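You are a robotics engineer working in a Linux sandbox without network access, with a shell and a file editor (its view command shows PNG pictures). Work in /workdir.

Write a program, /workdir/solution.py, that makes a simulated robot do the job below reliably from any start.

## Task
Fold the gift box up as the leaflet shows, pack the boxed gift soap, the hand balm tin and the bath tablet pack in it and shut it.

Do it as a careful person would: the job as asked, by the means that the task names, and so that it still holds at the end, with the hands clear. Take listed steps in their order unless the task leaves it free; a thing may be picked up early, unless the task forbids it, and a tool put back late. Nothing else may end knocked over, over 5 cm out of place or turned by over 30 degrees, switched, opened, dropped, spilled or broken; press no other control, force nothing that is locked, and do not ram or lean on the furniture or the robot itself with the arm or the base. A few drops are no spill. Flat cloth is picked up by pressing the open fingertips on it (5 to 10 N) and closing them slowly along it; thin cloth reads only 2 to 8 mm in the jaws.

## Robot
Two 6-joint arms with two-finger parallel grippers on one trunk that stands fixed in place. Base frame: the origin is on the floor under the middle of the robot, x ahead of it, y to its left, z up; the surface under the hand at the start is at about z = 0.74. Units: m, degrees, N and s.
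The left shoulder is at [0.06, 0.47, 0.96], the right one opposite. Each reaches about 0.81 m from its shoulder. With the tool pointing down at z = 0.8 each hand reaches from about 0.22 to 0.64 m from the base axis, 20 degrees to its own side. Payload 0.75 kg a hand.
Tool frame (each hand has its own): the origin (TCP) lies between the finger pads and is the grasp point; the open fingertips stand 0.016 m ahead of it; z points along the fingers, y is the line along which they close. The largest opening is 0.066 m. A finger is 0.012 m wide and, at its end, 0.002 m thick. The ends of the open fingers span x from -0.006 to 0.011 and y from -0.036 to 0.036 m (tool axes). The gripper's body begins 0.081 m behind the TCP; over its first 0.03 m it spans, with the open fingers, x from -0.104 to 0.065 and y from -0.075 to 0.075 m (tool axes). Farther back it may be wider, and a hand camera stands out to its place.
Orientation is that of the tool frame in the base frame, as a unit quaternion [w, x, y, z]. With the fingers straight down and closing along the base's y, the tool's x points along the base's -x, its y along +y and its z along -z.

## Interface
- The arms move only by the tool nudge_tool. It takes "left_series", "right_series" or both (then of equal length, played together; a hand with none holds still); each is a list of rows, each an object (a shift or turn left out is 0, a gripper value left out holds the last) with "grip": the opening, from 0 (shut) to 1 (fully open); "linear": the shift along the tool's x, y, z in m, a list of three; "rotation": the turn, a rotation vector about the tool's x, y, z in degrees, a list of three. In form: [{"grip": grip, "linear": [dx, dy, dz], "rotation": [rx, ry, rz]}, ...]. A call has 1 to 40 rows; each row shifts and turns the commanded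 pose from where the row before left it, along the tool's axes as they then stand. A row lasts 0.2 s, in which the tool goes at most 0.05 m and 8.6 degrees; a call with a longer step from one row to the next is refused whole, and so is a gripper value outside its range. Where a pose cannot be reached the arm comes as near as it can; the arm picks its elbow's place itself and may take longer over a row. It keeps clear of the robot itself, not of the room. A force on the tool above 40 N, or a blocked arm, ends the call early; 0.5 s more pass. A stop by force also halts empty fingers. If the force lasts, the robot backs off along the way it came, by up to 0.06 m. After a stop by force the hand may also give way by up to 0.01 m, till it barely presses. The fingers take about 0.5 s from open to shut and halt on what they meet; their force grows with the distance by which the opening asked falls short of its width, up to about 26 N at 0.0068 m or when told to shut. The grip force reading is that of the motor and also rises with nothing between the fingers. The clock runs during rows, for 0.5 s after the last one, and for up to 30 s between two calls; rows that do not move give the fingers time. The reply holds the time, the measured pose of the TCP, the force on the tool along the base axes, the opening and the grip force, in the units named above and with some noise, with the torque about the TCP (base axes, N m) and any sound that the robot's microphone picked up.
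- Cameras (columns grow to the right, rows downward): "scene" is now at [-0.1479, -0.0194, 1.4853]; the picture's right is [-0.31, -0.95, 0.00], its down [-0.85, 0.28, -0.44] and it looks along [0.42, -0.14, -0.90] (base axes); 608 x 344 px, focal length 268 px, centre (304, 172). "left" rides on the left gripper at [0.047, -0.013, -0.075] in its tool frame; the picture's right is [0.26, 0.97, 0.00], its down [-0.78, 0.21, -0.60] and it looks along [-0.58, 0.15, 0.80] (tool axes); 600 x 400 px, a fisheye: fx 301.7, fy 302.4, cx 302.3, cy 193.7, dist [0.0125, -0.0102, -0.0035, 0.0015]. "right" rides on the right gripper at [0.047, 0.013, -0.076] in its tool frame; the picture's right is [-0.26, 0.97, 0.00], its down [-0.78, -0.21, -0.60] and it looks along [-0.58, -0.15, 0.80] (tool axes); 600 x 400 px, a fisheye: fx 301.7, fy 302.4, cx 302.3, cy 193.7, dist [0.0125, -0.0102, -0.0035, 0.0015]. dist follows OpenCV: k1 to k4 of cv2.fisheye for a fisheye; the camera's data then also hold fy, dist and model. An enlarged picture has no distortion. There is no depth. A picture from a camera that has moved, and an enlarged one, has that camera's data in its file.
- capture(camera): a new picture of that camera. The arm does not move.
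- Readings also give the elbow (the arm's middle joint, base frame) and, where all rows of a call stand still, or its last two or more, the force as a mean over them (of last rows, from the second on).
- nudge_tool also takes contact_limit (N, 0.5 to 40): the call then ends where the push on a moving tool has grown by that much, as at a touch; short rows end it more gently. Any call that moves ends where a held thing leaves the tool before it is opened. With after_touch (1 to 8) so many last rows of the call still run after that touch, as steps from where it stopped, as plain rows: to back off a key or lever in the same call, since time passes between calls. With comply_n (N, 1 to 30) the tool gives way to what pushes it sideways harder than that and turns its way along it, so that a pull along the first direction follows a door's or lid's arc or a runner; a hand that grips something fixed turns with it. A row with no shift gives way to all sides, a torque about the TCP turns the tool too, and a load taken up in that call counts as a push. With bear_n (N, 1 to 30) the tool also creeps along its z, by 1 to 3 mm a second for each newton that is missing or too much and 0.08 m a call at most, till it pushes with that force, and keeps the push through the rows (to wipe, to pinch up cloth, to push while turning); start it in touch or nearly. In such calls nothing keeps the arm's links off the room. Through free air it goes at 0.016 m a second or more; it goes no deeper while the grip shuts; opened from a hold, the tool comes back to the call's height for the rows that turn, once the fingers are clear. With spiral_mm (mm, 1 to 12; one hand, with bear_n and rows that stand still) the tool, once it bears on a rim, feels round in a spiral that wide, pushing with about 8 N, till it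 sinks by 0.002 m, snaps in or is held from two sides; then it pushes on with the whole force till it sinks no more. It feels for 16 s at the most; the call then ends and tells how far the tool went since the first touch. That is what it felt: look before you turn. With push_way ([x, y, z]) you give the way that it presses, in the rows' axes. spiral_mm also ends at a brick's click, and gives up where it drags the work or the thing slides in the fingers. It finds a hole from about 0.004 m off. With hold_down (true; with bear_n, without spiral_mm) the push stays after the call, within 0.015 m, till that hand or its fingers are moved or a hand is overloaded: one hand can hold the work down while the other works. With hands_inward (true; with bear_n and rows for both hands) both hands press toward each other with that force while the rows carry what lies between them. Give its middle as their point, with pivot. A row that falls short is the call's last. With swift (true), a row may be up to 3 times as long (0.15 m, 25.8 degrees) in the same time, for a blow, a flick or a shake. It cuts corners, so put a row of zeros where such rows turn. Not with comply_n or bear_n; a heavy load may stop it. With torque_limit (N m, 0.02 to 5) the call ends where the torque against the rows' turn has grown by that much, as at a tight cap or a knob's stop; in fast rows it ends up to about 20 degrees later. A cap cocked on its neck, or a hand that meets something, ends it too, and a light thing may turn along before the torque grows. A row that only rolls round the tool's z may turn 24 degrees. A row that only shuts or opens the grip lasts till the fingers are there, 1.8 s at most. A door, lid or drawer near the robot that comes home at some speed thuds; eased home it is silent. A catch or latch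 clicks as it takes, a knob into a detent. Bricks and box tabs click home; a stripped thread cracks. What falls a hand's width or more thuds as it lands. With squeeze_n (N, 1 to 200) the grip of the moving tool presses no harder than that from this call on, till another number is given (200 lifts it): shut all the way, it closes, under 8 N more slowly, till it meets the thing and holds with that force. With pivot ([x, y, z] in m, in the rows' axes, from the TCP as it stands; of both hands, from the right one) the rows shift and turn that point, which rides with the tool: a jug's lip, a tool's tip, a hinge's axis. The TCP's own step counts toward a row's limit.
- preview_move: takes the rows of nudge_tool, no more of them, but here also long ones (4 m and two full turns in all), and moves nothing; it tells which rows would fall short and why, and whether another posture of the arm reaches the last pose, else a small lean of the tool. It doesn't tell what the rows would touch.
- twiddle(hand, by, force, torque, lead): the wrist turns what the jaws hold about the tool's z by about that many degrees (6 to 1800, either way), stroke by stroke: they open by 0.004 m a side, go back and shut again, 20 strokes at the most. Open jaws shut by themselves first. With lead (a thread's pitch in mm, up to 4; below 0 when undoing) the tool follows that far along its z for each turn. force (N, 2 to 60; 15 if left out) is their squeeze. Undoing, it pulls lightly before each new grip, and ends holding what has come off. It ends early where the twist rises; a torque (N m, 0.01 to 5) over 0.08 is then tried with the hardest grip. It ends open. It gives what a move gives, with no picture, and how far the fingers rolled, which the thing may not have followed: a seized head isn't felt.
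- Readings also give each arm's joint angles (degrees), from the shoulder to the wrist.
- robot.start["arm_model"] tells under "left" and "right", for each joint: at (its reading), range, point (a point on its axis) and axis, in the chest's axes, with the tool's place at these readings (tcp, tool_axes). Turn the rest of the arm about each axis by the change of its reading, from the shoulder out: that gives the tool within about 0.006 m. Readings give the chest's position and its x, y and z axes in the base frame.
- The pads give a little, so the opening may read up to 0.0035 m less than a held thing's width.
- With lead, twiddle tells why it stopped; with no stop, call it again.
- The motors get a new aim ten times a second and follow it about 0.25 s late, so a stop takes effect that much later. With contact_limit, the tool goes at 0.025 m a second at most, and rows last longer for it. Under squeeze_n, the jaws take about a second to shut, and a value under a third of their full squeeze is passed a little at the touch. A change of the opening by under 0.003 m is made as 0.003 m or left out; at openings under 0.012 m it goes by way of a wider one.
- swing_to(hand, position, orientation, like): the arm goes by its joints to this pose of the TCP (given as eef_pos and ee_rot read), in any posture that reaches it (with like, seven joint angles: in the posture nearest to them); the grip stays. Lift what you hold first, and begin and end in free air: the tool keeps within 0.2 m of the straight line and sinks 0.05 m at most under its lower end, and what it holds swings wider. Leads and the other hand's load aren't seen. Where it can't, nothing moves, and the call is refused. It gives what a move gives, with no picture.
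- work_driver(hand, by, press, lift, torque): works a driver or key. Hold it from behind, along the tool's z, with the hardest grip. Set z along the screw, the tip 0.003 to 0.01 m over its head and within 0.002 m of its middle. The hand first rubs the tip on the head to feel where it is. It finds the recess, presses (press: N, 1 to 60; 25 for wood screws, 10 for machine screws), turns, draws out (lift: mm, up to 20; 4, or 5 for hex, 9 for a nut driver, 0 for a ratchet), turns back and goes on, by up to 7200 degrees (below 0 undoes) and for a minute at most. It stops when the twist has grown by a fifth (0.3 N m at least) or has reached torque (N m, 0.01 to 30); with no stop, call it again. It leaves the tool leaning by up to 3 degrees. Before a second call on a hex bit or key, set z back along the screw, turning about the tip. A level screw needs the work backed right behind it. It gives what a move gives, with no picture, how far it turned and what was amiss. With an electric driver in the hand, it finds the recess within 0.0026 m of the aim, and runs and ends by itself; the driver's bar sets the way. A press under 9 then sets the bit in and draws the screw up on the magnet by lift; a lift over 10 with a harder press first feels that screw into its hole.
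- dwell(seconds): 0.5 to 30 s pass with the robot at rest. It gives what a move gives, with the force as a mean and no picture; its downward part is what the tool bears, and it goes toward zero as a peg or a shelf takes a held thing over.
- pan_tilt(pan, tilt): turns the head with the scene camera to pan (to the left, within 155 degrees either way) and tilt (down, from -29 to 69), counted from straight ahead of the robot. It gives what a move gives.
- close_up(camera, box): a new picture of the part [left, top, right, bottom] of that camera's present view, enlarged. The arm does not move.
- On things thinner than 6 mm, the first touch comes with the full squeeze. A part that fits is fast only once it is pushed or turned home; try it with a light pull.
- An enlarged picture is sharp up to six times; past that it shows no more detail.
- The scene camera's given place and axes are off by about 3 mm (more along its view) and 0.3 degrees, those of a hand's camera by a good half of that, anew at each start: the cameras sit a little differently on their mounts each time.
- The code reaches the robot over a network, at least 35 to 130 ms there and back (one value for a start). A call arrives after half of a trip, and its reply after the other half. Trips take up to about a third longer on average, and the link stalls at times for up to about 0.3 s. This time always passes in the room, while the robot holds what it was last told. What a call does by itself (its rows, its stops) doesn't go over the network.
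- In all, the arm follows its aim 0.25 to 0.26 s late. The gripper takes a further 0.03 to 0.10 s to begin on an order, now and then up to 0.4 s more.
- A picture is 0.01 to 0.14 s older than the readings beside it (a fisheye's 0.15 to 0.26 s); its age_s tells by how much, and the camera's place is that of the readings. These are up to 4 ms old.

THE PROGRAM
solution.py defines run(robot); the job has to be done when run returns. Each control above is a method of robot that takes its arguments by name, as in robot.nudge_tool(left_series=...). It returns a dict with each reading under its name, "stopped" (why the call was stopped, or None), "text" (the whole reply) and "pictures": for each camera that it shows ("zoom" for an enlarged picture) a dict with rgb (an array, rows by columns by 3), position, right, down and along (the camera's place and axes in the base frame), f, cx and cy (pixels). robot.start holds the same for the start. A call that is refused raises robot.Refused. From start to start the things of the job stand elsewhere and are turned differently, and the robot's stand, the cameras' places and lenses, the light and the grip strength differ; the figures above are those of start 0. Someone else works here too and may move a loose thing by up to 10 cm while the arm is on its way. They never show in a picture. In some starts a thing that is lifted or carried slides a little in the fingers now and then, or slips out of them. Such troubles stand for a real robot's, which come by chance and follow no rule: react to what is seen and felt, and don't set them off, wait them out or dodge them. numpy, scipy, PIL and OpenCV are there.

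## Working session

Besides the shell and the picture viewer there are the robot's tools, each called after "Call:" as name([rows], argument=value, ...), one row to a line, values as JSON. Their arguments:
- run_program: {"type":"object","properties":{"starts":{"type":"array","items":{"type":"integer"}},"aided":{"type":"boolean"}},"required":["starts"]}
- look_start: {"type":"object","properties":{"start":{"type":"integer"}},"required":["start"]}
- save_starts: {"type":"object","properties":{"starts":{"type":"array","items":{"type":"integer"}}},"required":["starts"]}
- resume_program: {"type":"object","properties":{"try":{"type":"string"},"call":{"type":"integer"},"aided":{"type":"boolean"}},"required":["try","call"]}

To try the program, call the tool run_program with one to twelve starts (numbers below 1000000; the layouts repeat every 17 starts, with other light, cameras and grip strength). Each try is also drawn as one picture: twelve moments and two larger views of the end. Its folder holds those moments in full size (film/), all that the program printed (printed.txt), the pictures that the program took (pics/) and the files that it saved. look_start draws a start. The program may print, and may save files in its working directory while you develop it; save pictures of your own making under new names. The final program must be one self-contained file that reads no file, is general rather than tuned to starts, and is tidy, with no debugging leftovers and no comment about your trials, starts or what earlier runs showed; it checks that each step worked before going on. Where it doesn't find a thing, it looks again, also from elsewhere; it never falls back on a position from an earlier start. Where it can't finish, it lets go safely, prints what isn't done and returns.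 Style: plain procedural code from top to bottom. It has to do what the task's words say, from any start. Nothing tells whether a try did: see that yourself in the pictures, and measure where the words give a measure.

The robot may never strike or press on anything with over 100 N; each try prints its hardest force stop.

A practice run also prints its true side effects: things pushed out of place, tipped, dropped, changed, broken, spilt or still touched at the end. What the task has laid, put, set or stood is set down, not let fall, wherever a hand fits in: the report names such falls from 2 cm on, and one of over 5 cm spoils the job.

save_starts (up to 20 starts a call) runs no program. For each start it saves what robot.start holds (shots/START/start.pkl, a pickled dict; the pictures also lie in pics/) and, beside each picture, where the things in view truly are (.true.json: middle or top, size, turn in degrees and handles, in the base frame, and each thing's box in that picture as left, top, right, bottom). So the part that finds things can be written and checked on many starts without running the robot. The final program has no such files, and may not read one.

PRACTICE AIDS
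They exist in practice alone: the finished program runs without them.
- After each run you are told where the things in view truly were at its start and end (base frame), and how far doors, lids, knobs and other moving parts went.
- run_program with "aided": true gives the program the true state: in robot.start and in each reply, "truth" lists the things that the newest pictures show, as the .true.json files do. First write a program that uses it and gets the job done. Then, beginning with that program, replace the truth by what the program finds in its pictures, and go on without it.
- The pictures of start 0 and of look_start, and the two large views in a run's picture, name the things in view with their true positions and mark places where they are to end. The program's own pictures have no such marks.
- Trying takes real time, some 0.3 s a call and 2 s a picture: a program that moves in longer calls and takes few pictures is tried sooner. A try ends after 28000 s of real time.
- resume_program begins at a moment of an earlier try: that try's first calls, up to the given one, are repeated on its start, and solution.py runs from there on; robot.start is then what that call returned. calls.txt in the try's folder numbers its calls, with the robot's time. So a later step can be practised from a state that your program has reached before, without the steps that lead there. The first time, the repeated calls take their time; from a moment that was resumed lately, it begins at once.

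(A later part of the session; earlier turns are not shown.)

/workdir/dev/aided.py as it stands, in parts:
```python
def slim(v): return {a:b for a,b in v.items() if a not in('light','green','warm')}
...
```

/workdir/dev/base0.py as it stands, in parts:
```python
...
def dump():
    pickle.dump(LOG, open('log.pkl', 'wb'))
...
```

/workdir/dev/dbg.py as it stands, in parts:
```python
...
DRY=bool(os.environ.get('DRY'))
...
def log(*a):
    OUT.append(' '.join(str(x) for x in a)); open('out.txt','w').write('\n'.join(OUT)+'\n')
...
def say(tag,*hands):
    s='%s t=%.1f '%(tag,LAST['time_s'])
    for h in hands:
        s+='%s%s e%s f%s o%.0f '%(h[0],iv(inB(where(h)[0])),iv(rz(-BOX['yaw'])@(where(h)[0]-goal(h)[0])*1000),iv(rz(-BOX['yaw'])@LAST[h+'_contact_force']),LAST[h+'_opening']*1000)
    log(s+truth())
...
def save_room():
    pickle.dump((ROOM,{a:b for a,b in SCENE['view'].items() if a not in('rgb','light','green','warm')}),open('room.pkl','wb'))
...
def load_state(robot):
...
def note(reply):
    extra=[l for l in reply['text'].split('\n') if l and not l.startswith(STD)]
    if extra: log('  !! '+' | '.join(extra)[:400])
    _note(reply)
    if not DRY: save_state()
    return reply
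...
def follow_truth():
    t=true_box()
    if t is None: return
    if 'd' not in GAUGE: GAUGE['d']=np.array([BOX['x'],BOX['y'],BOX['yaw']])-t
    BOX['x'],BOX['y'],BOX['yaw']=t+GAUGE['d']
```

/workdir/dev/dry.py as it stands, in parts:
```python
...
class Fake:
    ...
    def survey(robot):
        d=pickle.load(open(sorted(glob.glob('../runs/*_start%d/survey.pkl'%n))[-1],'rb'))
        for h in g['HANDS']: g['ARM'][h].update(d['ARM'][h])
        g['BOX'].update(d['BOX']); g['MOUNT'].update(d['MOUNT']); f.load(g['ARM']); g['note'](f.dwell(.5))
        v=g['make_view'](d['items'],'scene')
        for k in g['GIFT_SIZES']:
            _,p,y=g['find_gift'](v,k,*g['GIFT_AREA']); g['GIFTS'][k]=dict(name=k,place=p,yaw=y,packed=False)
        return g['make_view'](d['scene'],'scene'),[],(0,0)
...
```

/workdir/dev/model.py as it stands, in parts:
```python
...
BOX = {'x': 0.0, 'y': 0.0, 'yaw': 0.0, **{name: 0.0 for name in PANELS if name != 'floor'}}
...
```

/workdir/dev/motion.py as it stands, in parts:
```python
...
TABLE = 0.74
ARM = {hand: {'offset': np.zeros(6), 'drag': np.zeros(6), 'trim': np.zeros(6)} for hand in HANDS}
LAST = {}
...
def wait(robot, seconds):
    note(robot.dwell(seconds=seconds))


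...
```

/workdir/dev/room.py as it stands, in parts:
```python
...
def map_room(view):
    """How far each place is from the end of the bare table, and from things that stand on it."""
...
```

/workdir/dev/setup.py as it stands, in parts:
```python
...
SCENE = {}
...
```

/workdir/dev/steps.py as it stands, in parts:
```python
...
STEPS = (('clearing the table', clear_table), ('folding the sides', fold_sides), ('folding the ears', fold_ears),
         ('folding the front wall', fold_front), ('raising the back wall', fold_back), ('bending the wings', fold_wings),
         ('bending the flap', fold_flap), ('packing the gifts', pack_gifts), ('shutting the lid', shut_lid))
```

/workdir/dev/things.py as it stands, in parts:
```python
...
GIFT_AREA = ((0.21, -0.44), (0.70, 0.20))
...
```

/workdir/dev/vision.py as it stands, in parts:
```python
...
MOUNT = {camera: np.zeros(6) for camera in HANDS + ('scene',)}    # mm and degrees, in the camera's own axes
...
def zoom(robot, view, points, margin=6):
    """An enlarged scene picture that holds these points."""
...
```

```bash
cd /workdir && cat dev/steps.py dev/aided.py dev/dbg.py dev/x_full.py dev/dry.py dev/lib.py dev/show.py
```

```text
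# ---------------------------------------------------------------- the job, step by step
def work_zone():
    """Points that the flat blank sweeps on its way to where it is folded."""
    here = np.array([BOX['x'], BOX['y'], BOX['yaw']])
    return np.vstack([box_outline(dict(BOX, x=x, y=y, yaw=yaw)) for end in ((0.33, 0.03, 0), (0.41, 0.03, 0))
                      for x, y, yaw in np.linspace(here, end, 8)])


def shift_gift(robot, gift, zone):
    hand, grasp, spot, height = plan_shifting(gift, zone)
    say('shift %s %s %s %s %d' % (gift['name'], hand, grasp, np.round(spot * 1000), height))
    if carry_gift(robot, hand, gift, grasp, spot, gift['yaw'], height, 0):
        gift['place'] = np.r_[spot[:2], gift['place'][2]]
    find_gifts(robot)


def clear_table(robot):
    """Move the gifts out of the blank's way."""
    for _ in range(12):
        zone = work_zone()
        in_the_way = [gift for gift in loose_gifts() if gift_distance(gift, zone).min() < 28]
        if not in_the_way:
            return
        shift_gift(robot, min(in_the_way, key=lambda gift: gift['place'][1]), zone)
        observe(robot)
    raise Trouble('the gifts could not be moved aside')


def fold_sides(robot):
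    for name in SIDES.values():
        edge, ears = EDGES[name], (name + ' front ear', name + ' back ear')
        poses = riding('left', catching(edge, 8, 0), catching(edge, 8, 90), catching(edge, 0, 0, tilt=34),
                       catching(edge, 0, 0, tilt=34, twist=0), carrying(edge, 70), carrying(edge, 158))
        for attempt in range(5):
            prepare(robot, name, poses)
            bend_side(robot, 'left', name, 1.5 * attempt)
            observe(robot, {name: 93, ears[0]: -38, ears[1]: -38})
            if BOX[name] > 82:
                break
        else:
            raise Trouble('the %s side does not stand' % name)


def fold_ears(robot):
    for s, e in ((-1, -1), (1, -1), (1, 1), (-1, 1)):
        spot, hand = ('back ear', 'left') if e > 0 else ('front ear', 'right')
        name = SIDES[s] + ' ' + spot
        poses = riding(hand, *(forking(s, e, a, 24) for a in (-38, 0, 50, 100, 150)), forking(s, e, -38, 48, 0, 100, 25))
        if e > 0:
            poses += riding(hand, squaring(s, 108, 42), squaring(s, 108, 100))
        for attempt in range(4):
            prepare(robot, spot, poses)
            bend_ear(robot, hand, s, e, BOX[name], 150 + 5 * attempt, 5 + 3 * attempt)
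            observe(robot, {name: 86, SIDES[s]: 90})
            if BOX[name] > 80:
                break
        else:
            raise Trouble('the %s does not stay in' % name)
        if e > 0:
            square_side(robot, hand, s)
            observe(robot, {SIDES[s]: 90})


def fold_front(robot):
    edge = EDGES['front']
    poses = riding('right', catching(edge, 8, 0), catching(edge, 0, 0, tilt=34), carrying(edge, 96),
                   astride(-182, 80, 25, 50), rolling(75), rolling(0), rolling(-80), astride(-83.5, 5, 0, 0),
                   astride(-92, 100, 0, 34), on_front(-30, -71, 56, 0, 20), on_front(-30, -71, 100, 0, 20))
    for attempt in range(6):
        prepare(robot, 'front', poses)
        if BOX['front'] < 25:
            raise_front(robot, 'right', attempt)
            observe(robot, {'front': 48})
            if BOX['front'] < 25:
                continue
        clicks = len(CLICKS)
        roll_inner(robot, 'right')
        observe(robot, {'front': 90, 'top': 90, 'inner': 90})
        if len(CLICKS) >= clicks + 2:
            return
    raise Trouble('the tabs of the inner wall have not clicked home')


def fold_back(robot):
    edge = EDGES['back']
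    poses = riding('left', catching(edge, 8, 0), catching(edge, 0, 0, tilt=34), scooping(9, 48, 22, 66),
                   *(scooping(a, 90 - a, 30, 0) for a in (28, 60, 96)))
    for attempt in range(4):
        prepare(robot, 'lid', poses)
        raise_back(robot, 'left', attempt)
        observe(robot, {'back': 37, 'lid': 0})
        if lid_slope() > 20:
            return
    raise Trouble('the back wall does not come up')


def fold_wings(robot):
    for s, side in SIDES.items():
        name, crimps = side + ' wing', 0
        for _ in range(6):
            if BOX[name] < 55:
                prepare(robot, 'lid', riding('left', on_wing(s, 0, 40, 55), *(on_wing(s, a, 0) for a in (0, 45, 90, 128))))
                bend_wing(robot, 'left', s)
                observe(robot, {name: 73, 'back': BOX['back'], 'lid': BOX['lid']})
            else:
                prepare(robot, 'lid', riding('left', *(crimping(x * s, 20, 52, back) for x in (46, 114) for back in (0, 125))))
                crimp_wing(robot, 'left', s, max(14 - 4 * crimps, 0), 4 + 3 * crimps)
                observe(robot, {name: 96, 'back': BOX['back'], 'lid': BOX['lid']})
                crimps += 1
                if BOX[name] > 90:
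                    break
        else:
            raise Trouble('the %s does not stay in' % name)


def fold_flap(robot):
    for _ in range(4):
        prepare(robot, 'lid', riding('left', on_flap(lid_slope(), 0, 40, 45), on_flap(lid_slope(), 0, 0),
                                     on_flap(25, 70, 0), on_flap(15, 135, 0)))
        bend_flap(robot, 'left')
        observe(robot, {'flap': 77, 'back': BOX['back'] - 6, 'lid': BOX['lid']})
        if BOX['flap'] > 58:
            return
    raise Trouble('the flap does not stay bent')


def closing_poses():
    slope = lid_slope()
    return (riding('left', behind_lid(slope, 12, out=205), *(behind_lid(a) for a in (slope, 60, 90, 120, 150)),
                   behind_lid(152, 0, 0, 75, 40), behind_box(15, 115), behind_box(0))
            + riding('right', on_front(0, -77, 58, 50, 50), on_front(0, -150, 100, 50, 50), tucking(152, 77, back=50),
                     tucking(159, 113), on_lid(-55, 56, 5), on_lid(-55, 100, 5)))


def pack_gifts(robot):
    poses = closing_poses()
    for x, y, lean in GIFT_SEATS.values():
        poses += riding('right', *(gripping(at(x, y, 0), BOX['yaw'], (0, 5 - lean, 0), z, 0) for z in (15, 92)))
    prepare(robot, 'lid', poses)
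    release(robot)
    for gift in GIFTS.values():
        for _ in range(10):
            observe(robot)
            find_gifts(robot)
            if gift['packed']:
                break
            room, grasp, place, yaw = plan_packing(gift)
            say('pack %s %.0f %s' % (gift['name'], room, grasp))
            if room < 1:
                shift_gift(robot, gift, box_outline(BOX))
            elif carry_gift(robot, 'right', gift, grasp, place, yaw, 92, CARD):
                gift.update(place=np.r_[place[:2], gift['place'][2]], yaw=yaw)
        else:
            raise Trouble('the %s is not in the box' % gift['name'])


def shut_lid(robot):
    for _ in range(3):
        push_lid_over(robot)
        observe(robot, {'back': 89, 'lid': 62, 'flap': BOX['flap']})
        tuck_flap(robot)
        observe(robot, {'back': 88, 'lid': 92, 'flap': 88})
        if lid_slope() > 176:
            return
    raise Trouble('the lid is not shut')


STEPS = (('clearing the table', clear_table), ('folding the sides', fold_sides), ('folding the ears', fold_ears),
         ('folding the front wall', fold_front), ('raising the back wall', fold_back), ('bending the wings', fold_wings),
         ('bending the flap', fold_flap), ('packing the gifts', pack_gifts), ('shutting the lid', shut_lid))


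def slim(v): return {a:b for a,b in v.items() if a not in('light','green','warm')}
TRUE={'soap':'boxed gift soap','tin':'hand balm tin','tablets':'bath tablet pack'}
LONG={'right':'right side','left':'left side','front':'front wall','top':'wall top','inner':'inner wall','back':'back wall','flap':'lid flap','right wing':'right lid wing','left wing':'left lid wing'}
def true_angles(): return {n:ANG.get(LONG.get(n,n),0.0) for n in PANELS if n!='floor'}
def record(kind,view,**more):
    pickle.dump(dict(kind=kind,t=LAST['time_s'],view=slim(view),MOUNT=MOUNT,offsets={h:ARM[h]['offset'] for h in HANDS},q={h:ARM[h]['q'] for h in HANDS},open={h:LAST[h+'_opening'] for h in HANDS},truth=LAST.get('truth'),**more),open('obs.pkl','ab'))
def aided_observe(robot, expected={}):
    before=dict(BOX); BOX.update(expected)
    if DRY: return
    pts=np.vstack([box_outline(before),box_outline(BOX)])
    view=zoom(robot,SCENE['view'],pts,8)
    prior=dict(BOX); s=truth(); follow_truth(); BOX.update(true_angles())
    record('box',view,before=before,prior=prior,expected=expected,true=dict(BOX))
    log('OBS t=%.1f %s | moved %s'%(LAST['time_s'],s,iv([1000*(BOX['x']-prior['x']),1000*(BOX['y']-prior['y']),BOX['yaw']-prior['yaw']])))
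    save_state()
def true_gift(g):
    for t in LAST.get('truth',[]):
        if t['name']==TRUE[g['name']]:
            g['place']=np.array(t['centre'])+np.r_[GAUGE['d'][:2],.01]
            g['yaw']=0. if g['name']=='tin' else g['yaw']+(t['yaw']-g['yaw']+90)%180-90
            if t['tilt']>5: log('TILT',t)
def aided_find_gifts(robot):
    if not DRY:
        view=zoom(robot,SCENE['view'],[(x,y,TABLE) for x,_ in GIFT_AREA for _,y in GIFT_AREA],0)
        record('gifts',view,d=GAUGE['d'],BOX=dict(BOX))
    for n in GIFT_SIZES:
        g=GIFTS.setdefault(n,dict(name=n,yaw=0.,packed=False))
        if not DRY: true_gift(g)
        g['packed']=bool(BOX['front']>45 and np.all(np.abs(in_box(g['place'])[:2])<70))
    if not DRY: log('GIFTS',*['%s%s%.0f'%(n,iv(in_box(g['place']))if g['packed'] else iv(g['place']*1000),g['yaw']) for n,g in GIFTS.items()]); save_state()
def aided_sight_gift(robot,hand,gift):
    if DRY: return True
    view=look(robot,hand); old=dict(gift); true_gift(gift)
    record('hand',view,gift=dict(gift),old=old)
    sc,p,y=find_gift(view,gift['name'],gift['place'][:2]-.07,gift['place'][:2]+.07)
    log('SIGHT %s %.2f %s dyaw %.0f moved %s'%(gift['name'],sc,iv(1000*(p-gift['place'])),(y-gift['yaw']+90)%180-90,iv(1000*(gift['place']-old['place']))))
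    return np.linalg.norm(gift['place']-old['place'])<.03
if AIDED: observe,find_gifts,sight_gift=aided_observe,aided_find_gifts,aided_sight_gift


import pickle, base64, os
np.set_printoptions(precision=1, suppress=True, linewidth=220)
DRY=bool(os.environ.get('DRY'))
ANG = {}; CAM={}; GAUGE={}; OUT=[]; DATA=[]
SHORT = {'left side':'L','right side':'R','left front ear':'lf','right front ear':'rf','left back ear':'lb','right back ear':'rb','front wall':'F','wall top':'T','inner wall':'I','back wall':'B','lid':'D','lid flap':'P','left lid wing':'lw','right lid wing':'rw'}
def truth():
    out=[]
    for t in LAST.get('truth',[]):
        n=t['name'][9:]
        if n in SHORT and 'now' in t:
            if abs(t['now']-ANG.get(n,0))>=.9: out.append('%s=%.0f'%(SHORT[n],t['now'])); ANG[n]=t['now']
        if t['name']=='gift box':
            b=(t['centre'],t['yaw'],t['tilt'])
            if b!=ANG.get('box'): out.append('box=%.0f,%.0f,%.0f y%.0f t%.0f'%(*np.array(b[0])*1000-[0,0,740],b[1],b[2])); ANG['box']=b
    return ' '.join(out)
B=at; inB=in_box
def tool(a,b,c): return posture(a,b,c,BOX['yaw'])
def F(x,y,z): return rz(BOX['yaw'])@np.array([x,y,z],float)
def log(*a):
    OUT.append(' '.join(str(x) for x in a)); open('out.txt','w').write('\n'.join(OUT)+'\n')
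def iv(v): return '(%s)'%','.join('%.0f'%(x+0) for x in np.round(v)+0)
def say(tag,*hands):
    s='%s t=%.1f '%(tag,LAST['time_s'])
    for h in hands:
        s+='%s%s e%s f%s o%.0f '%(h[0],iv(inB(where(h)[0])),iv(rz(-BOX['yaw'])@(where(h)[0]-goal(h)[0])*1000),iv(rz(-BOX['yaw'])@LAST[h+'_contact_force']),LAST[h+'_opening']*1000)
    log(s+truth())
def snap(robot,x=0,y=0,z=30,size=130):
    c=SCENE['view']; d=B(x,y,z)-c['position']; k=c['f']/(d@c['along'])
    u,v=c['cx']+k*d@c['right'],c['cy']+k*d@c['down']; w=size/1000*k
    robot.close_up(camera='scene',box=[int(u-w*1.5),int(v-w*.85),int(u+w*1.5),int(v+w*.85)])
KEEP=['ARM','BOX','MOUNT','ANG','GAUGE','GIFTS','HELD']
def save_room():
    pickle.dump((ROOM,{a:b for a,b in SCENE['view'].items() if a not in('rgb','light','green','warm')}),open('room.pkl','wb'))
def save_state():
    pickle.dump((LAST['time_s'],{k:globals()[k] for k in KEEP if k in globals()}),open('states.pkl','ab'))
def load_state(robot):
    import zlib
    for k,v in pickle.loads(zlib.decompress(base64.b64decode(STATE))).items(): globals()[k].update(v)
    for k in ROOM: ROOM[k]=ROOM[k].astype('f4')
    save_room()
    for h in HANDS: ARM[h].setdefault('goal',pose(*forward(h,ARM[h]['aim']+ARM[h]['offset']),1.0))
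    if 'left_eef_pos' in robot.start and not DRY: note(robot.start)
    elif not DRY: note(robot.dwell(seconds=.5))
    else: robot.load(ARM); note(robot.dwell(seconds=.5))
_note=note
STD=('time_s','left_','right_','chest','head pan','left joints allow','right joints allow','stops so far')
def note(reply):
    extra=[l for l in reply['text'].split('\n') if l and not l.startswith(STD)]
    if extra: log('  !! '+' | '.join(extra)[:400])
    _note(reply)
    if not DRY: save_state()
    return reply
def ang(k):
    if DRY: return -35
    for t in LAST.get('truth',[]):
        if SHORT.get(t['name'][9:])==k: return t['now']
    return ANG.get({v:n for n,v in SHORT.items()}[k],0)
def true_box():
    for t in LAST.get('truth',[]):
        if t['name']=='gift box': return np.array([t['centre'][0],t['centre'][1],t['yaw']])
def follow_truth():
    t=true_box()
    if t is None: return
    if 'd' not in GAUGE: GAUGE['d']=np.array([BOX['x'],BOX['y'],BOX['yaw']])-t
    BOX['x'],BOX['y'],BOX['yaw']=t+GAUGE['d']
def run(robot):
    if 'STATE' in globals(): load_state(robot)
    else:
        note(robot.start)
        scene,views,(counts,_)=survey(robot); SCENE['view']=scene; log(counts)
        follow_truth(); find_gifts(robot); map_room(scene); save_room()
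    for what,step in STEPS[FIRST:LAST_STEP]:
        log('==== '+what,LAST['time_s']); say(what); wait(robot,.5)
        step(robot)
    log('==== end',LAST['time_s'])
"""Runs solution.py against a stand-in that only integrates the rows (catches reach errors, typos and near misses)."""
import pickle,numpy as np,sys,os,json,glob,time
from scipy.spatial import cKDTree
os.environ['DRY']='1'; os.environ['OMP_NUM_THREADS']='1'
g={'__name__':'dry'}; exec(compile(open('solution.py').read(),'solution.py','exec'),g); os.chdir('tmp')
st=pickle.load(open('../shots/0/start.pkl','rb')); VERB='v' in sys.argv
g['log']=lambda *a:None
def boxpts(x,y,z,d=8):
    P=np.stack(np.meshgrid(*[np.linspace(a,b,max(2,int((b-a)/d)+1)) for a,b in (x,y,z)],indexing='ij'),-1)
    m=np.ones(P.shape[:3],bool); m[1:-1,1:-1,1:-1]=False
    return P[m]
BODY=np.vstack([boxpts((-30,32),(-75,75),(-127,-90),15),boxpts((30,65),(-28,28),(-108,-85),15),boxpts((-115,-55),(-23,23),(-155,-105),15),boxpts((-60,-20),(-23,23),(-160,-127),15),boxpts((-32,32),(-32,32),(-235,-127),20)])
FING=np.vstack([boxpts((-1.5-.27*d,10.3+.27*d),(0,min(27,2+.36*d)),(-d,-d),12) for d in range(0,86,10)])
def cloud(h,tip,R,grip):
    f=FING+[0,grip*33,0]; f=np.vstack([f,f*[1,-1,1]])
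    el,wr=g['links'](h,g['inverse'](h,tip,R))[:2]
    fore=np.vstack([wr+(el-wr)*t+.03*np.vstack([np.eye(3),-np.eye(3)]) for t in np.linspace(0,1,10)])
    return tip+f@R.T/1000,np.vstack([tip+BODY@R.T/1000,fore])
W={}; AT={}; CACHE={}
def card():
    k=tuple(g['BOX'].values())
    if CACHE.get('k')!=k:
        P=[c+(np.roll(c,-1,0)-c)*t for c in g['panel_corners'](g['BOX']).values() for t in np.arange(0,1,.05)]
        CACHE.update(k=k,t=cKDTree(np.vstack(P)))
    return CACHE['t']
def worst(k,v,p=None):
    if v<W.get(k,1e9): W[k]=v; AT[k]='' if p is None else g['iv'](g['in_box'](p))
def check(over={},tag=''):
    if not all('goal' in g['ARM'][h] for h in g['HANDS']) or not g['ROOM']: return
    C={h:cloud(h,*over.get(h,g['goal'](h)[:2]),g['goal'](h)[2]) for h in g['HANDS']}
    a,b=(np.vstack(C[h]) for h in g['HANDS'])
    d=cKDTree(a).query(b,distance_upper_bound=.03)[0]; worst(tag+'hands',d.min()*1000-16,b[d.argmin()])
    for h in (over or C):
        body=C[h][1]; P=np.vstack(C[h])
        worst(tag+h+' table',(body[:,2].min()-.74)*1000-15)
        d=np.hypot(np.maximum(P[:,0]-.165,0),np.maximum(P[:,2]-.833,0)); worst(tag+h+' platform',d.min()*1000-10,P[d.argmin()])
        d=g['room_at']('things',P)+550*(P[:,2]-.74); d[P[:,2]>1.0]=99; worst(tag+h+' leaflet',d.min()-8,P[d.argmin()])
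        Q=P if over else body
        d=card().query(Q,distance_upper_bound=.04)[0]; worst(tag+h+' card',d.min()*1000-(20 if over else 10),Q[d.argmin()])
        if not over:
            q=g['inverse'](h,*g['goal'](h)[:2]); worst(h+' q4',q[4]-14); worst(h+' stretch',q[2]-40)
            k=(h,'q'); 
            if k in CACHE: worst(h+' jump',40-np.abs(q-CACHE[k]).max())
            CACHE[k]=q
_rows=g['rows_to']
def rows_to(h,*a): check(); return _rows(h,*a)
g['rows_to']=rows_to
def flush(tag):
    bad={k:str(round(v))+AT[k] for k,v in W.items() if v<-.5}
    if bad: print('  NEAR before',tag,bad)
    W.clear()
def say(tag,*h):
    flush(tag)
    if not h and VERB: print(tag)
    if tag=='pressed': g['CLICKS'].extend([0,0])
    if tag.startswith('plan') and float(tag.split('->')[1].split()[0])<8 and not VERB: print(' ',tag)
g['say']=say
_drag=g['drag']
def drag(robot,x,y,yaw):
    B=g['BOX']; here=np.array([B['x'],B['y'],B['yaw']]); c=[]
    for p in np.linspace(here,(x,y,yaw),15):
        P=g['box_outline'](dict(B,x=p[0],y=p[1],yaw=p[2])); c.append((g['room_at']('things',P).min(),min([99]+[g['gift_distance'](k,P).min() for k in g['loose_gifts']()])))
    c=np.array(c); worst('drag things',c[:,0].min()-min(6,c[0,0]-1)); worst('drag gifts',c[:,1].min()-8)
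    CACHE['drags']=CACHE.get('drags',0)+1
    _drag(robot,x,y,yaw)
g['drag']=drag
class Fake:
    class Refused(Exception): pass
    def __init__(s): s.start=st; s.r=dict(st); s.n=0; s.pics=0
    def _set(s,h,p,R):
        if g['inverse'](h,p+.016*R[:,2],R) is None: worst('command out of reach '+h,-1,p)
        s.__dict__['c'+h]=(p,R)
    def _ret(s,dt):
        for h in g['HANDS']:
            if 'aim' in g['ARM'][h]:
                t,R=g['forward'](h,g['ARM'][h]['aim']); s.r[h+'_eef_pos']=(t-.016*R[:,2]).tolist(); s.r[h+'_ee_rot']=g['to_quat'](R)
        s.r['time_s']+=dt; s.n+=1; return dict(s.r)
    def load(s,A):
        for h in A:
            p,R=A[h]['command']; s._set(h,p-.016*R[:,2],R)
    def swing_to(s,hand,position,orientation,like=None):
        A=g['ARM'][hand]
        for q in np.linspace(A['q'],A['aim'],14)[1:-1]: check({hand:g['forward'](hand,q+A['offset'])},'swing ')
        CACHE.pop((hand,'q'),None)
        s._set(hand,np.array(position),g['from_quat'](orientation)); return s._ret(2)
    def nudge_tool(s,**k):
        for h in ('left','right'):
            rows=k.get(h+'_series')
            if rows:
                n=len(rows); assert n<=40
                for w in rows:
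                    p,R=s.__dict__['c'+h]
                    assert np.linalg.norm(w.get('linear',0))<=.05 and np.linalg.norm(w.get('rotation',0))<=8.6 and 0<=w['grip']<=1
                    s._set(h,p+R@w.get('linear',[0,0,0]),R@g['from_rotvec'](w.get('rotation',[0,0,0])))
                    s.r[h+'_opening']=w['grip']*.066
                    if w['grip']==0 and g['GIFTS']:
                        k_=min(g['GIFTS'].values(),key=lambda k:np.linalg.norm(k['place']-p))
                        if 'squeeze_n' in k: s.w=g['GIFT_SIZES'][k_['name']][1]/1000
                        s.r[h+'_opening']=getattr(s,'w',0)
        return s._ret(.2*n+.6)
    def capture(s,camera): s.pics+=1; return s._ret(.1)
    def close_up(s,camera,box): s.pics+=1; r=s._ret(.1); r['pictures']={'zoom':st['pictures']['scene']}; return r
    def pan_tilt(s,**k): return s._ret(1)
    def dwell(s,seconds): return s._ret(seconds)
g['observe'],g['find_gifts'],g['sight_gift']=g['aided_observe'],g['aided_find_gifts'],g['aided_sight_gift']
f=Fake(); t0=time.time()
if len(sys.argv)>1:
    n=int(sys.argv[1]); print('--- start',n)
    def survey(robot):
        d=pickle.load(open(sorted(glob.glob('../runs/*_start%d/survey.pkl'%n))[-1],'rb'))
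        for h in g['HANDS']: g['ARM'][h].update(d['ARM'][h])
        g['BOX'].update(d['BOX']); g['MOUNT'].update(d['MOUNT']); f.load(g['ARM']); g['note'](f.dwell(.5))
        v=g['make_view'](d['items'],'scene')
        for k in g['GIFT_SIZES']:
            _,p,y=g['find_gift'](v,k,*g['GIFT_AREA']); g['GIFTS'][k]=dict(name=k,place=p,yaw=y,packed=False)
        return g['make_view'](d['scene'],'scene'),[],(0,0)
    g['survey']=survey
g['save_room']=lambda:None
try: g['run'](f)
except Exception as e:
    import traceback; flush('fail'); print(' < '.join('%s:%d'%(t.name,t.lineno) for t in traceback.extract_tb(e.__traceback__)[::-1]),repr(e)); print('DRY FAILED')
else: flush('end'); print('dry ok: calls',f.n,'drags',CACHE.get('drags'),'time',round(f.r['time_s']),'cpu',round(time.time()-t0))
import os,pickle,sys
os.environ['DRY']='1'
_parts=['kin','motion','model','vision','setup']+[p for p in ('things','hands','room','track') if os.path.exists('/workdir/dev/%s.py'%p)]
for _p in _parts: exec(compile(open('/workdir/dev/%s.py'%_p).read(),_p,'exec'))
def unslim(v):
    q=v['q']; cam=v['camera']
    if cam in HANDS: ARM[cam]['q']=q
    return make_view(v,cam)
def load_survey(path):
    d=pickle.load(open(path,'rb'))
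    for h in HANDS: ARM[h].update(d['ARM'][h])
    BOX.update(d['BOX']); MOUNT.update(d['MOUNT']); return d
import sys,glob,cv2,numpy as np,os
d=sys.argv[1] if len(sys.argv)>1 and sys.argv[1].startswith('runs') else sorted(glob.glob('runs/*'),key=os.path.getmtime)[-1]
print(d)
if os.path.exists(d+'/out.txt'): print(open(d+'/out.txt').read())
fs=[f for f in sorted(glob.glob(d+'/pics/*.png')) if not os.path.basename(f).startswith('000') and 'scene' not in f]
sl=[a for a in sys.argv[1:] if ':' in a]
if sl: fs=eval('fs['+sl[0]+']')
if os.path.exists("tmp/a.png"): os.remove("tmp/a.png")
if fs:
    w=600 if len(fs)<=6 else 456
    ims=[]
    for f in fs:
        im=cv2.imread(f); im=cv2.resize(im,(w,int(im.shape[0]*w/im.shape[1])),interpolation=cv2.INTER_AREA)
        im=np.clip(255*(im/255.)**.75,0,255).astype('u1')
        cv2.putText(im,os.path.basename(f)[:-4],(3,14),0,.5,(0,255,255),1); ims.append(im)
    H=max(i.shape[0] for i in ims); ims=[np.pad(i,((0,H-i.shape[0]),(0,0),(0,0))) for i in ims]
    n=min(len(ims),3 if len(fs)<=9 else 4)
    while len(ims)%n: ims.append(ims[0]*0)
    cv2.imwrite('tmp/a.png',np.vstack([np.hstack(ims[i:i+n]) for i in range(0,len(ims),n)]))
```

```bash
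cd /workdir && time ./mk x_full dry=0,1,2 v=1; ls runs | tail -20
```

```text
--- start 0
clearing the table
shift tablets right (0, 0, 0) [ 370. -250.    0.] 18
shift soap right (0, 0, 0) [ 470. -250.    0.] 18
shift tin right (0, 0, 0) [ 270. -230.    0.] 18
folding the sides
plan right: 8 -> 20 at [340.  90.   8.]
plan right: 20 -> 20 at [340.  90.   8.]
plan left: -12 -> 19 at [410.  60.  -8.]
plan left: 19 -> 19 at [410.  60.  -8.]
  NEAR before bent {'hands': '-3(-35,-83,113)'}
  NEAR before folding the ears {'hands': '-1(-35,-83,113)'}
folding the ears
plan front ear: 9 -> 20 at [420.  20.   0.]
plan front ear: 20 -> 20 at [420.  20.   0.]
plan front ear: -100 -> 22 at [310.  30. -12.]
plan front ear: 22 -> 22 at [310.  30. -12.]
  NEAR before plan back ear: 2 -> 22 at [350.  70.   8.] {'right q4': '-2'}
plan back ear: 2 -> 22 at [350.  70.   8.]
  NEAR before plan back ear: 22 -> 22 at [350.  70.   8.] {'right q4': '-2'}
plan back ear: 22 -> 22 at [350.  70.   8.]
plan back ear: -8 -> 22 at [400.  70.   0.]
plan back ear: 22 -> 22 at [400.  70.   0.]
folding the front wall
plan front: 15 -> 22 at [380.  50.   0.]
  NEAR before rolled {'right card': '-1(-42,-155,94)', 'hands': '-3(-11,-1,129)'}
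  NEAR before squeezed {'hands': '-3(-11,8,99)', 'right card': '-1(-57,-158,95)'}
  NEAR before drawn {'hands': '-2(-11,-8,114)', 'right card': '-1(-57,-158,95)'}
  NEAR before pressed {'hands': '-2(-11,0,133)', 'right card': '-1(-57,-158,95)'}
raising the back wall
plan lid: 13 -> 21 at [370.  50. -12.]
bending the wings
plan lid: 13 -> 21 at [380.  40. -12.]
  NEAR before wing bent {'swing left card': '-11(69,278,159)', 'left card': '-7(52,282,156)'}
plan lid: 13 -> 22 at [370.  30.   0.]
  NEAR before pushed {'swing left card': '-6(69,279,166)', 'left card': '-8(46,284,153)'}
  NEAR before crimped {'left card': '-8(20,284,153)'}
  NEAR before plan lid: 13 -> 22 at [360.  40.  -4.] {'left card': '-3(20,283,146)'}
plan lid: 13 -> 22 at [360.  40.  -4.]
  NEAR before wing bent {'left card': '-4(18,279,158)'}
plan lid: 13 -> 22 at [370.  30.   0.]
  NEAR before pushed {'left card': '-8(-39,284,153)'}
  NEAR before crimped {'left card': '-8(-14,284,153)'}
  NEAR before bending the flap {'left card': '-3(-72,283,146)'}
bending the flap
plan lid: 13 -> 22 at [370.  30.   0.]
  NEAR before flap bent {'left card': '-7(74,147,106)'}
  NEAR before packing the gifts {'left card': '-7(74,170,125)'}
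packing the gifts
plan lid: -100 -> 17 at [350. -10.   0.]
plan lid: 17 -> 17 at [350. -10.   0.]
pack soap 17 (180, -20, 180)
pack tin 21 (135, -15, 0)
pack tablets 22 (0, 0, 0)
shutting the lid
dry ok: calls 298 drags 7 time 576 cpu 13
--- start 1
clearing the table
shift tin right (60, -20, 0) [ 410. -230.    0.] 18
shift soap right (0, 0, 180) [ 290. -250.    0.] 18
folding the sides
plan flat: -100 -> 20 at [330. 100.   4.]
plan right: 20 -> 20 at [330. 100.   4.]
plan left: -34 -> 19 at [410.  60.  -8.]
plan left: 19 -> 19 at [410.  60.  -8.]
  NEAR before bent {'hands': '-3(-35,-83,113)'}
  NEAR before folding the ears {'hands': '-1(-35,-83,113)'}
folding the ears
plan front ear: 9 -> 19 at [410.  30.   0.]
plan front ear: 19 -> 19 at [410.  30.   0.]
plan front ear: -100 -> 22 at [340.  10. -16.]
plan front ear: 22 -> 22 at [340.  10. -16.]
  NEAR before plan back ear: -100 -> 22 at [350.  70.   8.] {'right q4': '-3'}
plan back ear: -100 -> 22 at [350.  70.   8.]
  NEAR before plan back ear: 22 -> 22 at [350.  70.   8.] {'right q4': '-3'}
plan back ear: 22 -> 22 at [350.  70.   8.]
plan back ear: -8 -> 22 at [400.  70.   0.]
plan back ear: 22 -> 22 at [400.  70.   0.]
folding the front wall
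plan front: 15 -> 22 at [380.  50.   0.]
  NEAR before rolled {'right card': '-1(-42,-155,94)', 'hands': '-3(-11,-1,129)'}
  NEAR before squeezed {'hands': '-3(-11,8,99)', 'right card': '-1(-42,-158,95)'}
  NEAR before drawn {'hands': '-2(-11,-8,114)', 'right card': '-1(-42,-158,95)'}
  NEAR before pressed {'hands': '-2(-11,1,133)', 'right card': '-1(-42,-158,95)'}
raising the back wall
plan lid: 13 -> 21 at [370.  50. -12.]
bending the wings
plan lid: 13 -> 21 at [360.  60. -12.]
  NEAR before wing bent {'swing left card': '-11(69,278,159)', 'left card': '-7(52,282,156)'}
plan lid: 13 -> 22 at [370.  30.   0.]
  NEAR before pushed {'swing left card': '-6(69,279,166)', 'left card': '-8(46,284,153)'}
  NEAR before crimped {'left card': '-8(20,284,153)'}
  NEAR before plan lid: 13 -> 22 at [370.  30.  -4.] {'left card': '-3(20,283,146)'}
plan lid: 13 -> 22 at [370.  30.  -4.]
  NEAR before wing bent {'left card': '-4(18,279,158)'}
plan lid: 13 -> 22 at [370.  30.   0.]
  NEAR before pushed {'left card': '-8(-39,284,153)'}
  NEAR before crimped {'left card': '-8(-14,284,153)'}
  NEAR before bending the flap {'left card': '-3(-72,283,146)'}
bending the flap
plan lid: 13 -> 22 at [370.  30.   0.]
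  NEAR before flap bent {'left card': '-7(74,147,106)'}
  NEAR before packing the gifts {'left card': '-7(74,170,125)'}
packing the gifts
plan lid: -100 -> 17 at [350. -10.   0.]
plan lid: 17 -> 17 at [350. -10.   0.]
pack soap 17 (180, -25, 0)
pack tin 21 (90, -15, 0)
pack tablets 22 (0, -5, 0)
shutting the lid
dry ok: calls 292 drags 7 time 572 cpu 13
--- start 2
clearing the table
shift soap right (0, -10, 180) [ 270. -250.    0.] 18
folding the sides
plan right: 11 -> 20 at [340. 100.   8.]
plan right: 20 -> 20 at [340. 100.   8.]
plan left: -10 -> 19 at [410.  60.  -8.]
plan left: 19 -> 19 at [410.  60.  -8.]
  NEAR before bent {'hands': '-3(-35,-83,113)'}
  NEAR before folding the ears {'hands': '-1(-35,-83,113)'}
folding the ears
plan front ear: 9 -> 21 at [420.  10.   0.]
plan front ear: 21 -> 21 at [420.  10.   0.]
plan front ear: -100 -> 22 at [340.  10. -16.]
plan front ear: 22 -> 22 at [340.  10. -16.]
  NEAR before plan back ear: -100 -> 22 at [350.  70.   8.] {'right q4': '-3'}
plan back ear: -100 -> 22 at [350.  70.   8.]
  NEAR before plan back ear: 22 -> 22 at [350.  70.   8.] {'right q4': '-3'}
plan back ear: 22 -> 22 at [350.  70.   8.]
plan back ear: -8 -> 22 at [400.  70.   0.]
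plan back ear: 22 -> 22 at [400.  70.   0.]
folding the front wall
plan front: 15 -> 22 at [380.  50.   0.]
  NEAR before rolled {'right card': '-1(-42,-155,94)', 'hands': '-3(-11,-1,129)'}
  NEAR before squeezed {'hands': '-3(-11,8,99)', 'right card': '-1(-57,-158,95)'}
  NEAR before drawn {'hands': '-2(-11,-8,114)', 'right card': '-1(-57,-158,95)'}
  NEAR before pressed {'hands': '-2(-11,0,133)', 'right card': '-1(-57,-158,95)'}
raising the back wall
plan lid: 13 -> 21 at [370.  50. -12.]
bending the wings
plan lid: 13 -> 21 at [370.  50. -12.]
  NEAR before wing bent {'swing left card': '-11(69,278,159)', 'left card': '-7(52,282,156)'}
  NEAR before plan lid: 13 -> 22 at [370.  30.   0.] {'left card': '-2(-13,283,161)'}
plan lid: 13 -> 22 at [370.  30.   0.]
  NEAR before pushed {'swing left card': '-6(69,279,166)', 'left card': '-8(46,284,153)'}
  NEAR before crimped {'left card': '-8(20,284,153)'}
  NEAR before plan lid: 13 -> 22 at [360.  40.  -4.] {'left card': '-3(20,283,146)'}
plan lid: 13 -> 22 at [360.  40.  -4.]
  NEAR before wing bent {'left card': '-4(18,279,158)'}
plan lid: 13 -> 22 at [370.  30.   0.]
  NEAR before pushed {'left card': '-8(-39,284,153)'}
  NEAR before crimped {'left card': '-8(-14,284,153)'}
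  NEAR before bending the flap {'left card': '-3(-72,283,146)'}
bending the flap
plan lid: 13 -> 22 at [370.  30.   0.]
  NEAR before flap bent {'left card': '-7(74,147,106)'}
  NEAR before packing the gifts {'left card': '-7(74,170,125)'}
packing the gifts
plan lid: -100 -> 17 at [350. -10.   0.]
plan lid: 17 -> 17 at [350. -10.   0.]
pack soap 16 (0, -20, 0)
pack tin 21 (90, -15, 0)
pack tablets 22 (0, -20, 0)
shutting the lid
dry ok: calls 276 drags 7 time 545 cpu 12
044_start9
045_start9
046_start9
047_start9
048_start9
049_start9
050_start9
051_start9
052_start9
053_start9
054_start9
055_start0
055_start1
055_start2
055_start3
055_start4
055_start5
055_start6
055_start7
055_start8
real	0m14.428s
user	0m27.544s
sys	0m0.367s
```

```bash
cd /workdir && cat > dev/x_full.py <<'EOF'
def run(robot):
    if 'STATE' in globals(): load_state(robot)
    else:
        note(robot.start)
        scene,views,(counts,_)=survey(robot); SCENE['view']=scene; log(counts)
        if not DRY:
            items=zoom(robot,scene,[(x,y,TABLE) for x,_ in GIFT_AREA for _,y in GIFT_AREA],0)
            pickle.dump(dict(scene=slim(scene),views=[slim(v) for v in views],items=slim(items),ARM=ARM,BOX=BOX,MOUNT=MOUNT,truth=LAST.get('truth')),open('survey.pkl','wb'))
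        follow_truth(); find_gifts(robot); map_room(scene); save_room()
    for what,step in STEPS[FIRST:LAST_STEP]:
        log('==== '+what,LAST['time_s']); say(what); wait(robot,.5)
        try: step(robot)
        except Trouble as e:
            if DRY: raise
            log('TROUBLE',e); return
    log('==== end',LAST['time_s'])
EOF
./mk x_full dry=3,7 | grep -v NEAR
```

```text
--- start 3
joints_for:182 < play:222 < move:264 < arrive:957 < hold:980 < prepare:1016 < fold_ears:1398 < run:1637 < <module>:119 Trouble('the right hand cannot reach [0.299, -0.089, 0.753] [ 53.   27.9 121.3  76.3  10.6  85.5]')
DRY FAILED
--- start 7
dry ok: calls 291 drags 9 time 570 cpu 11
```

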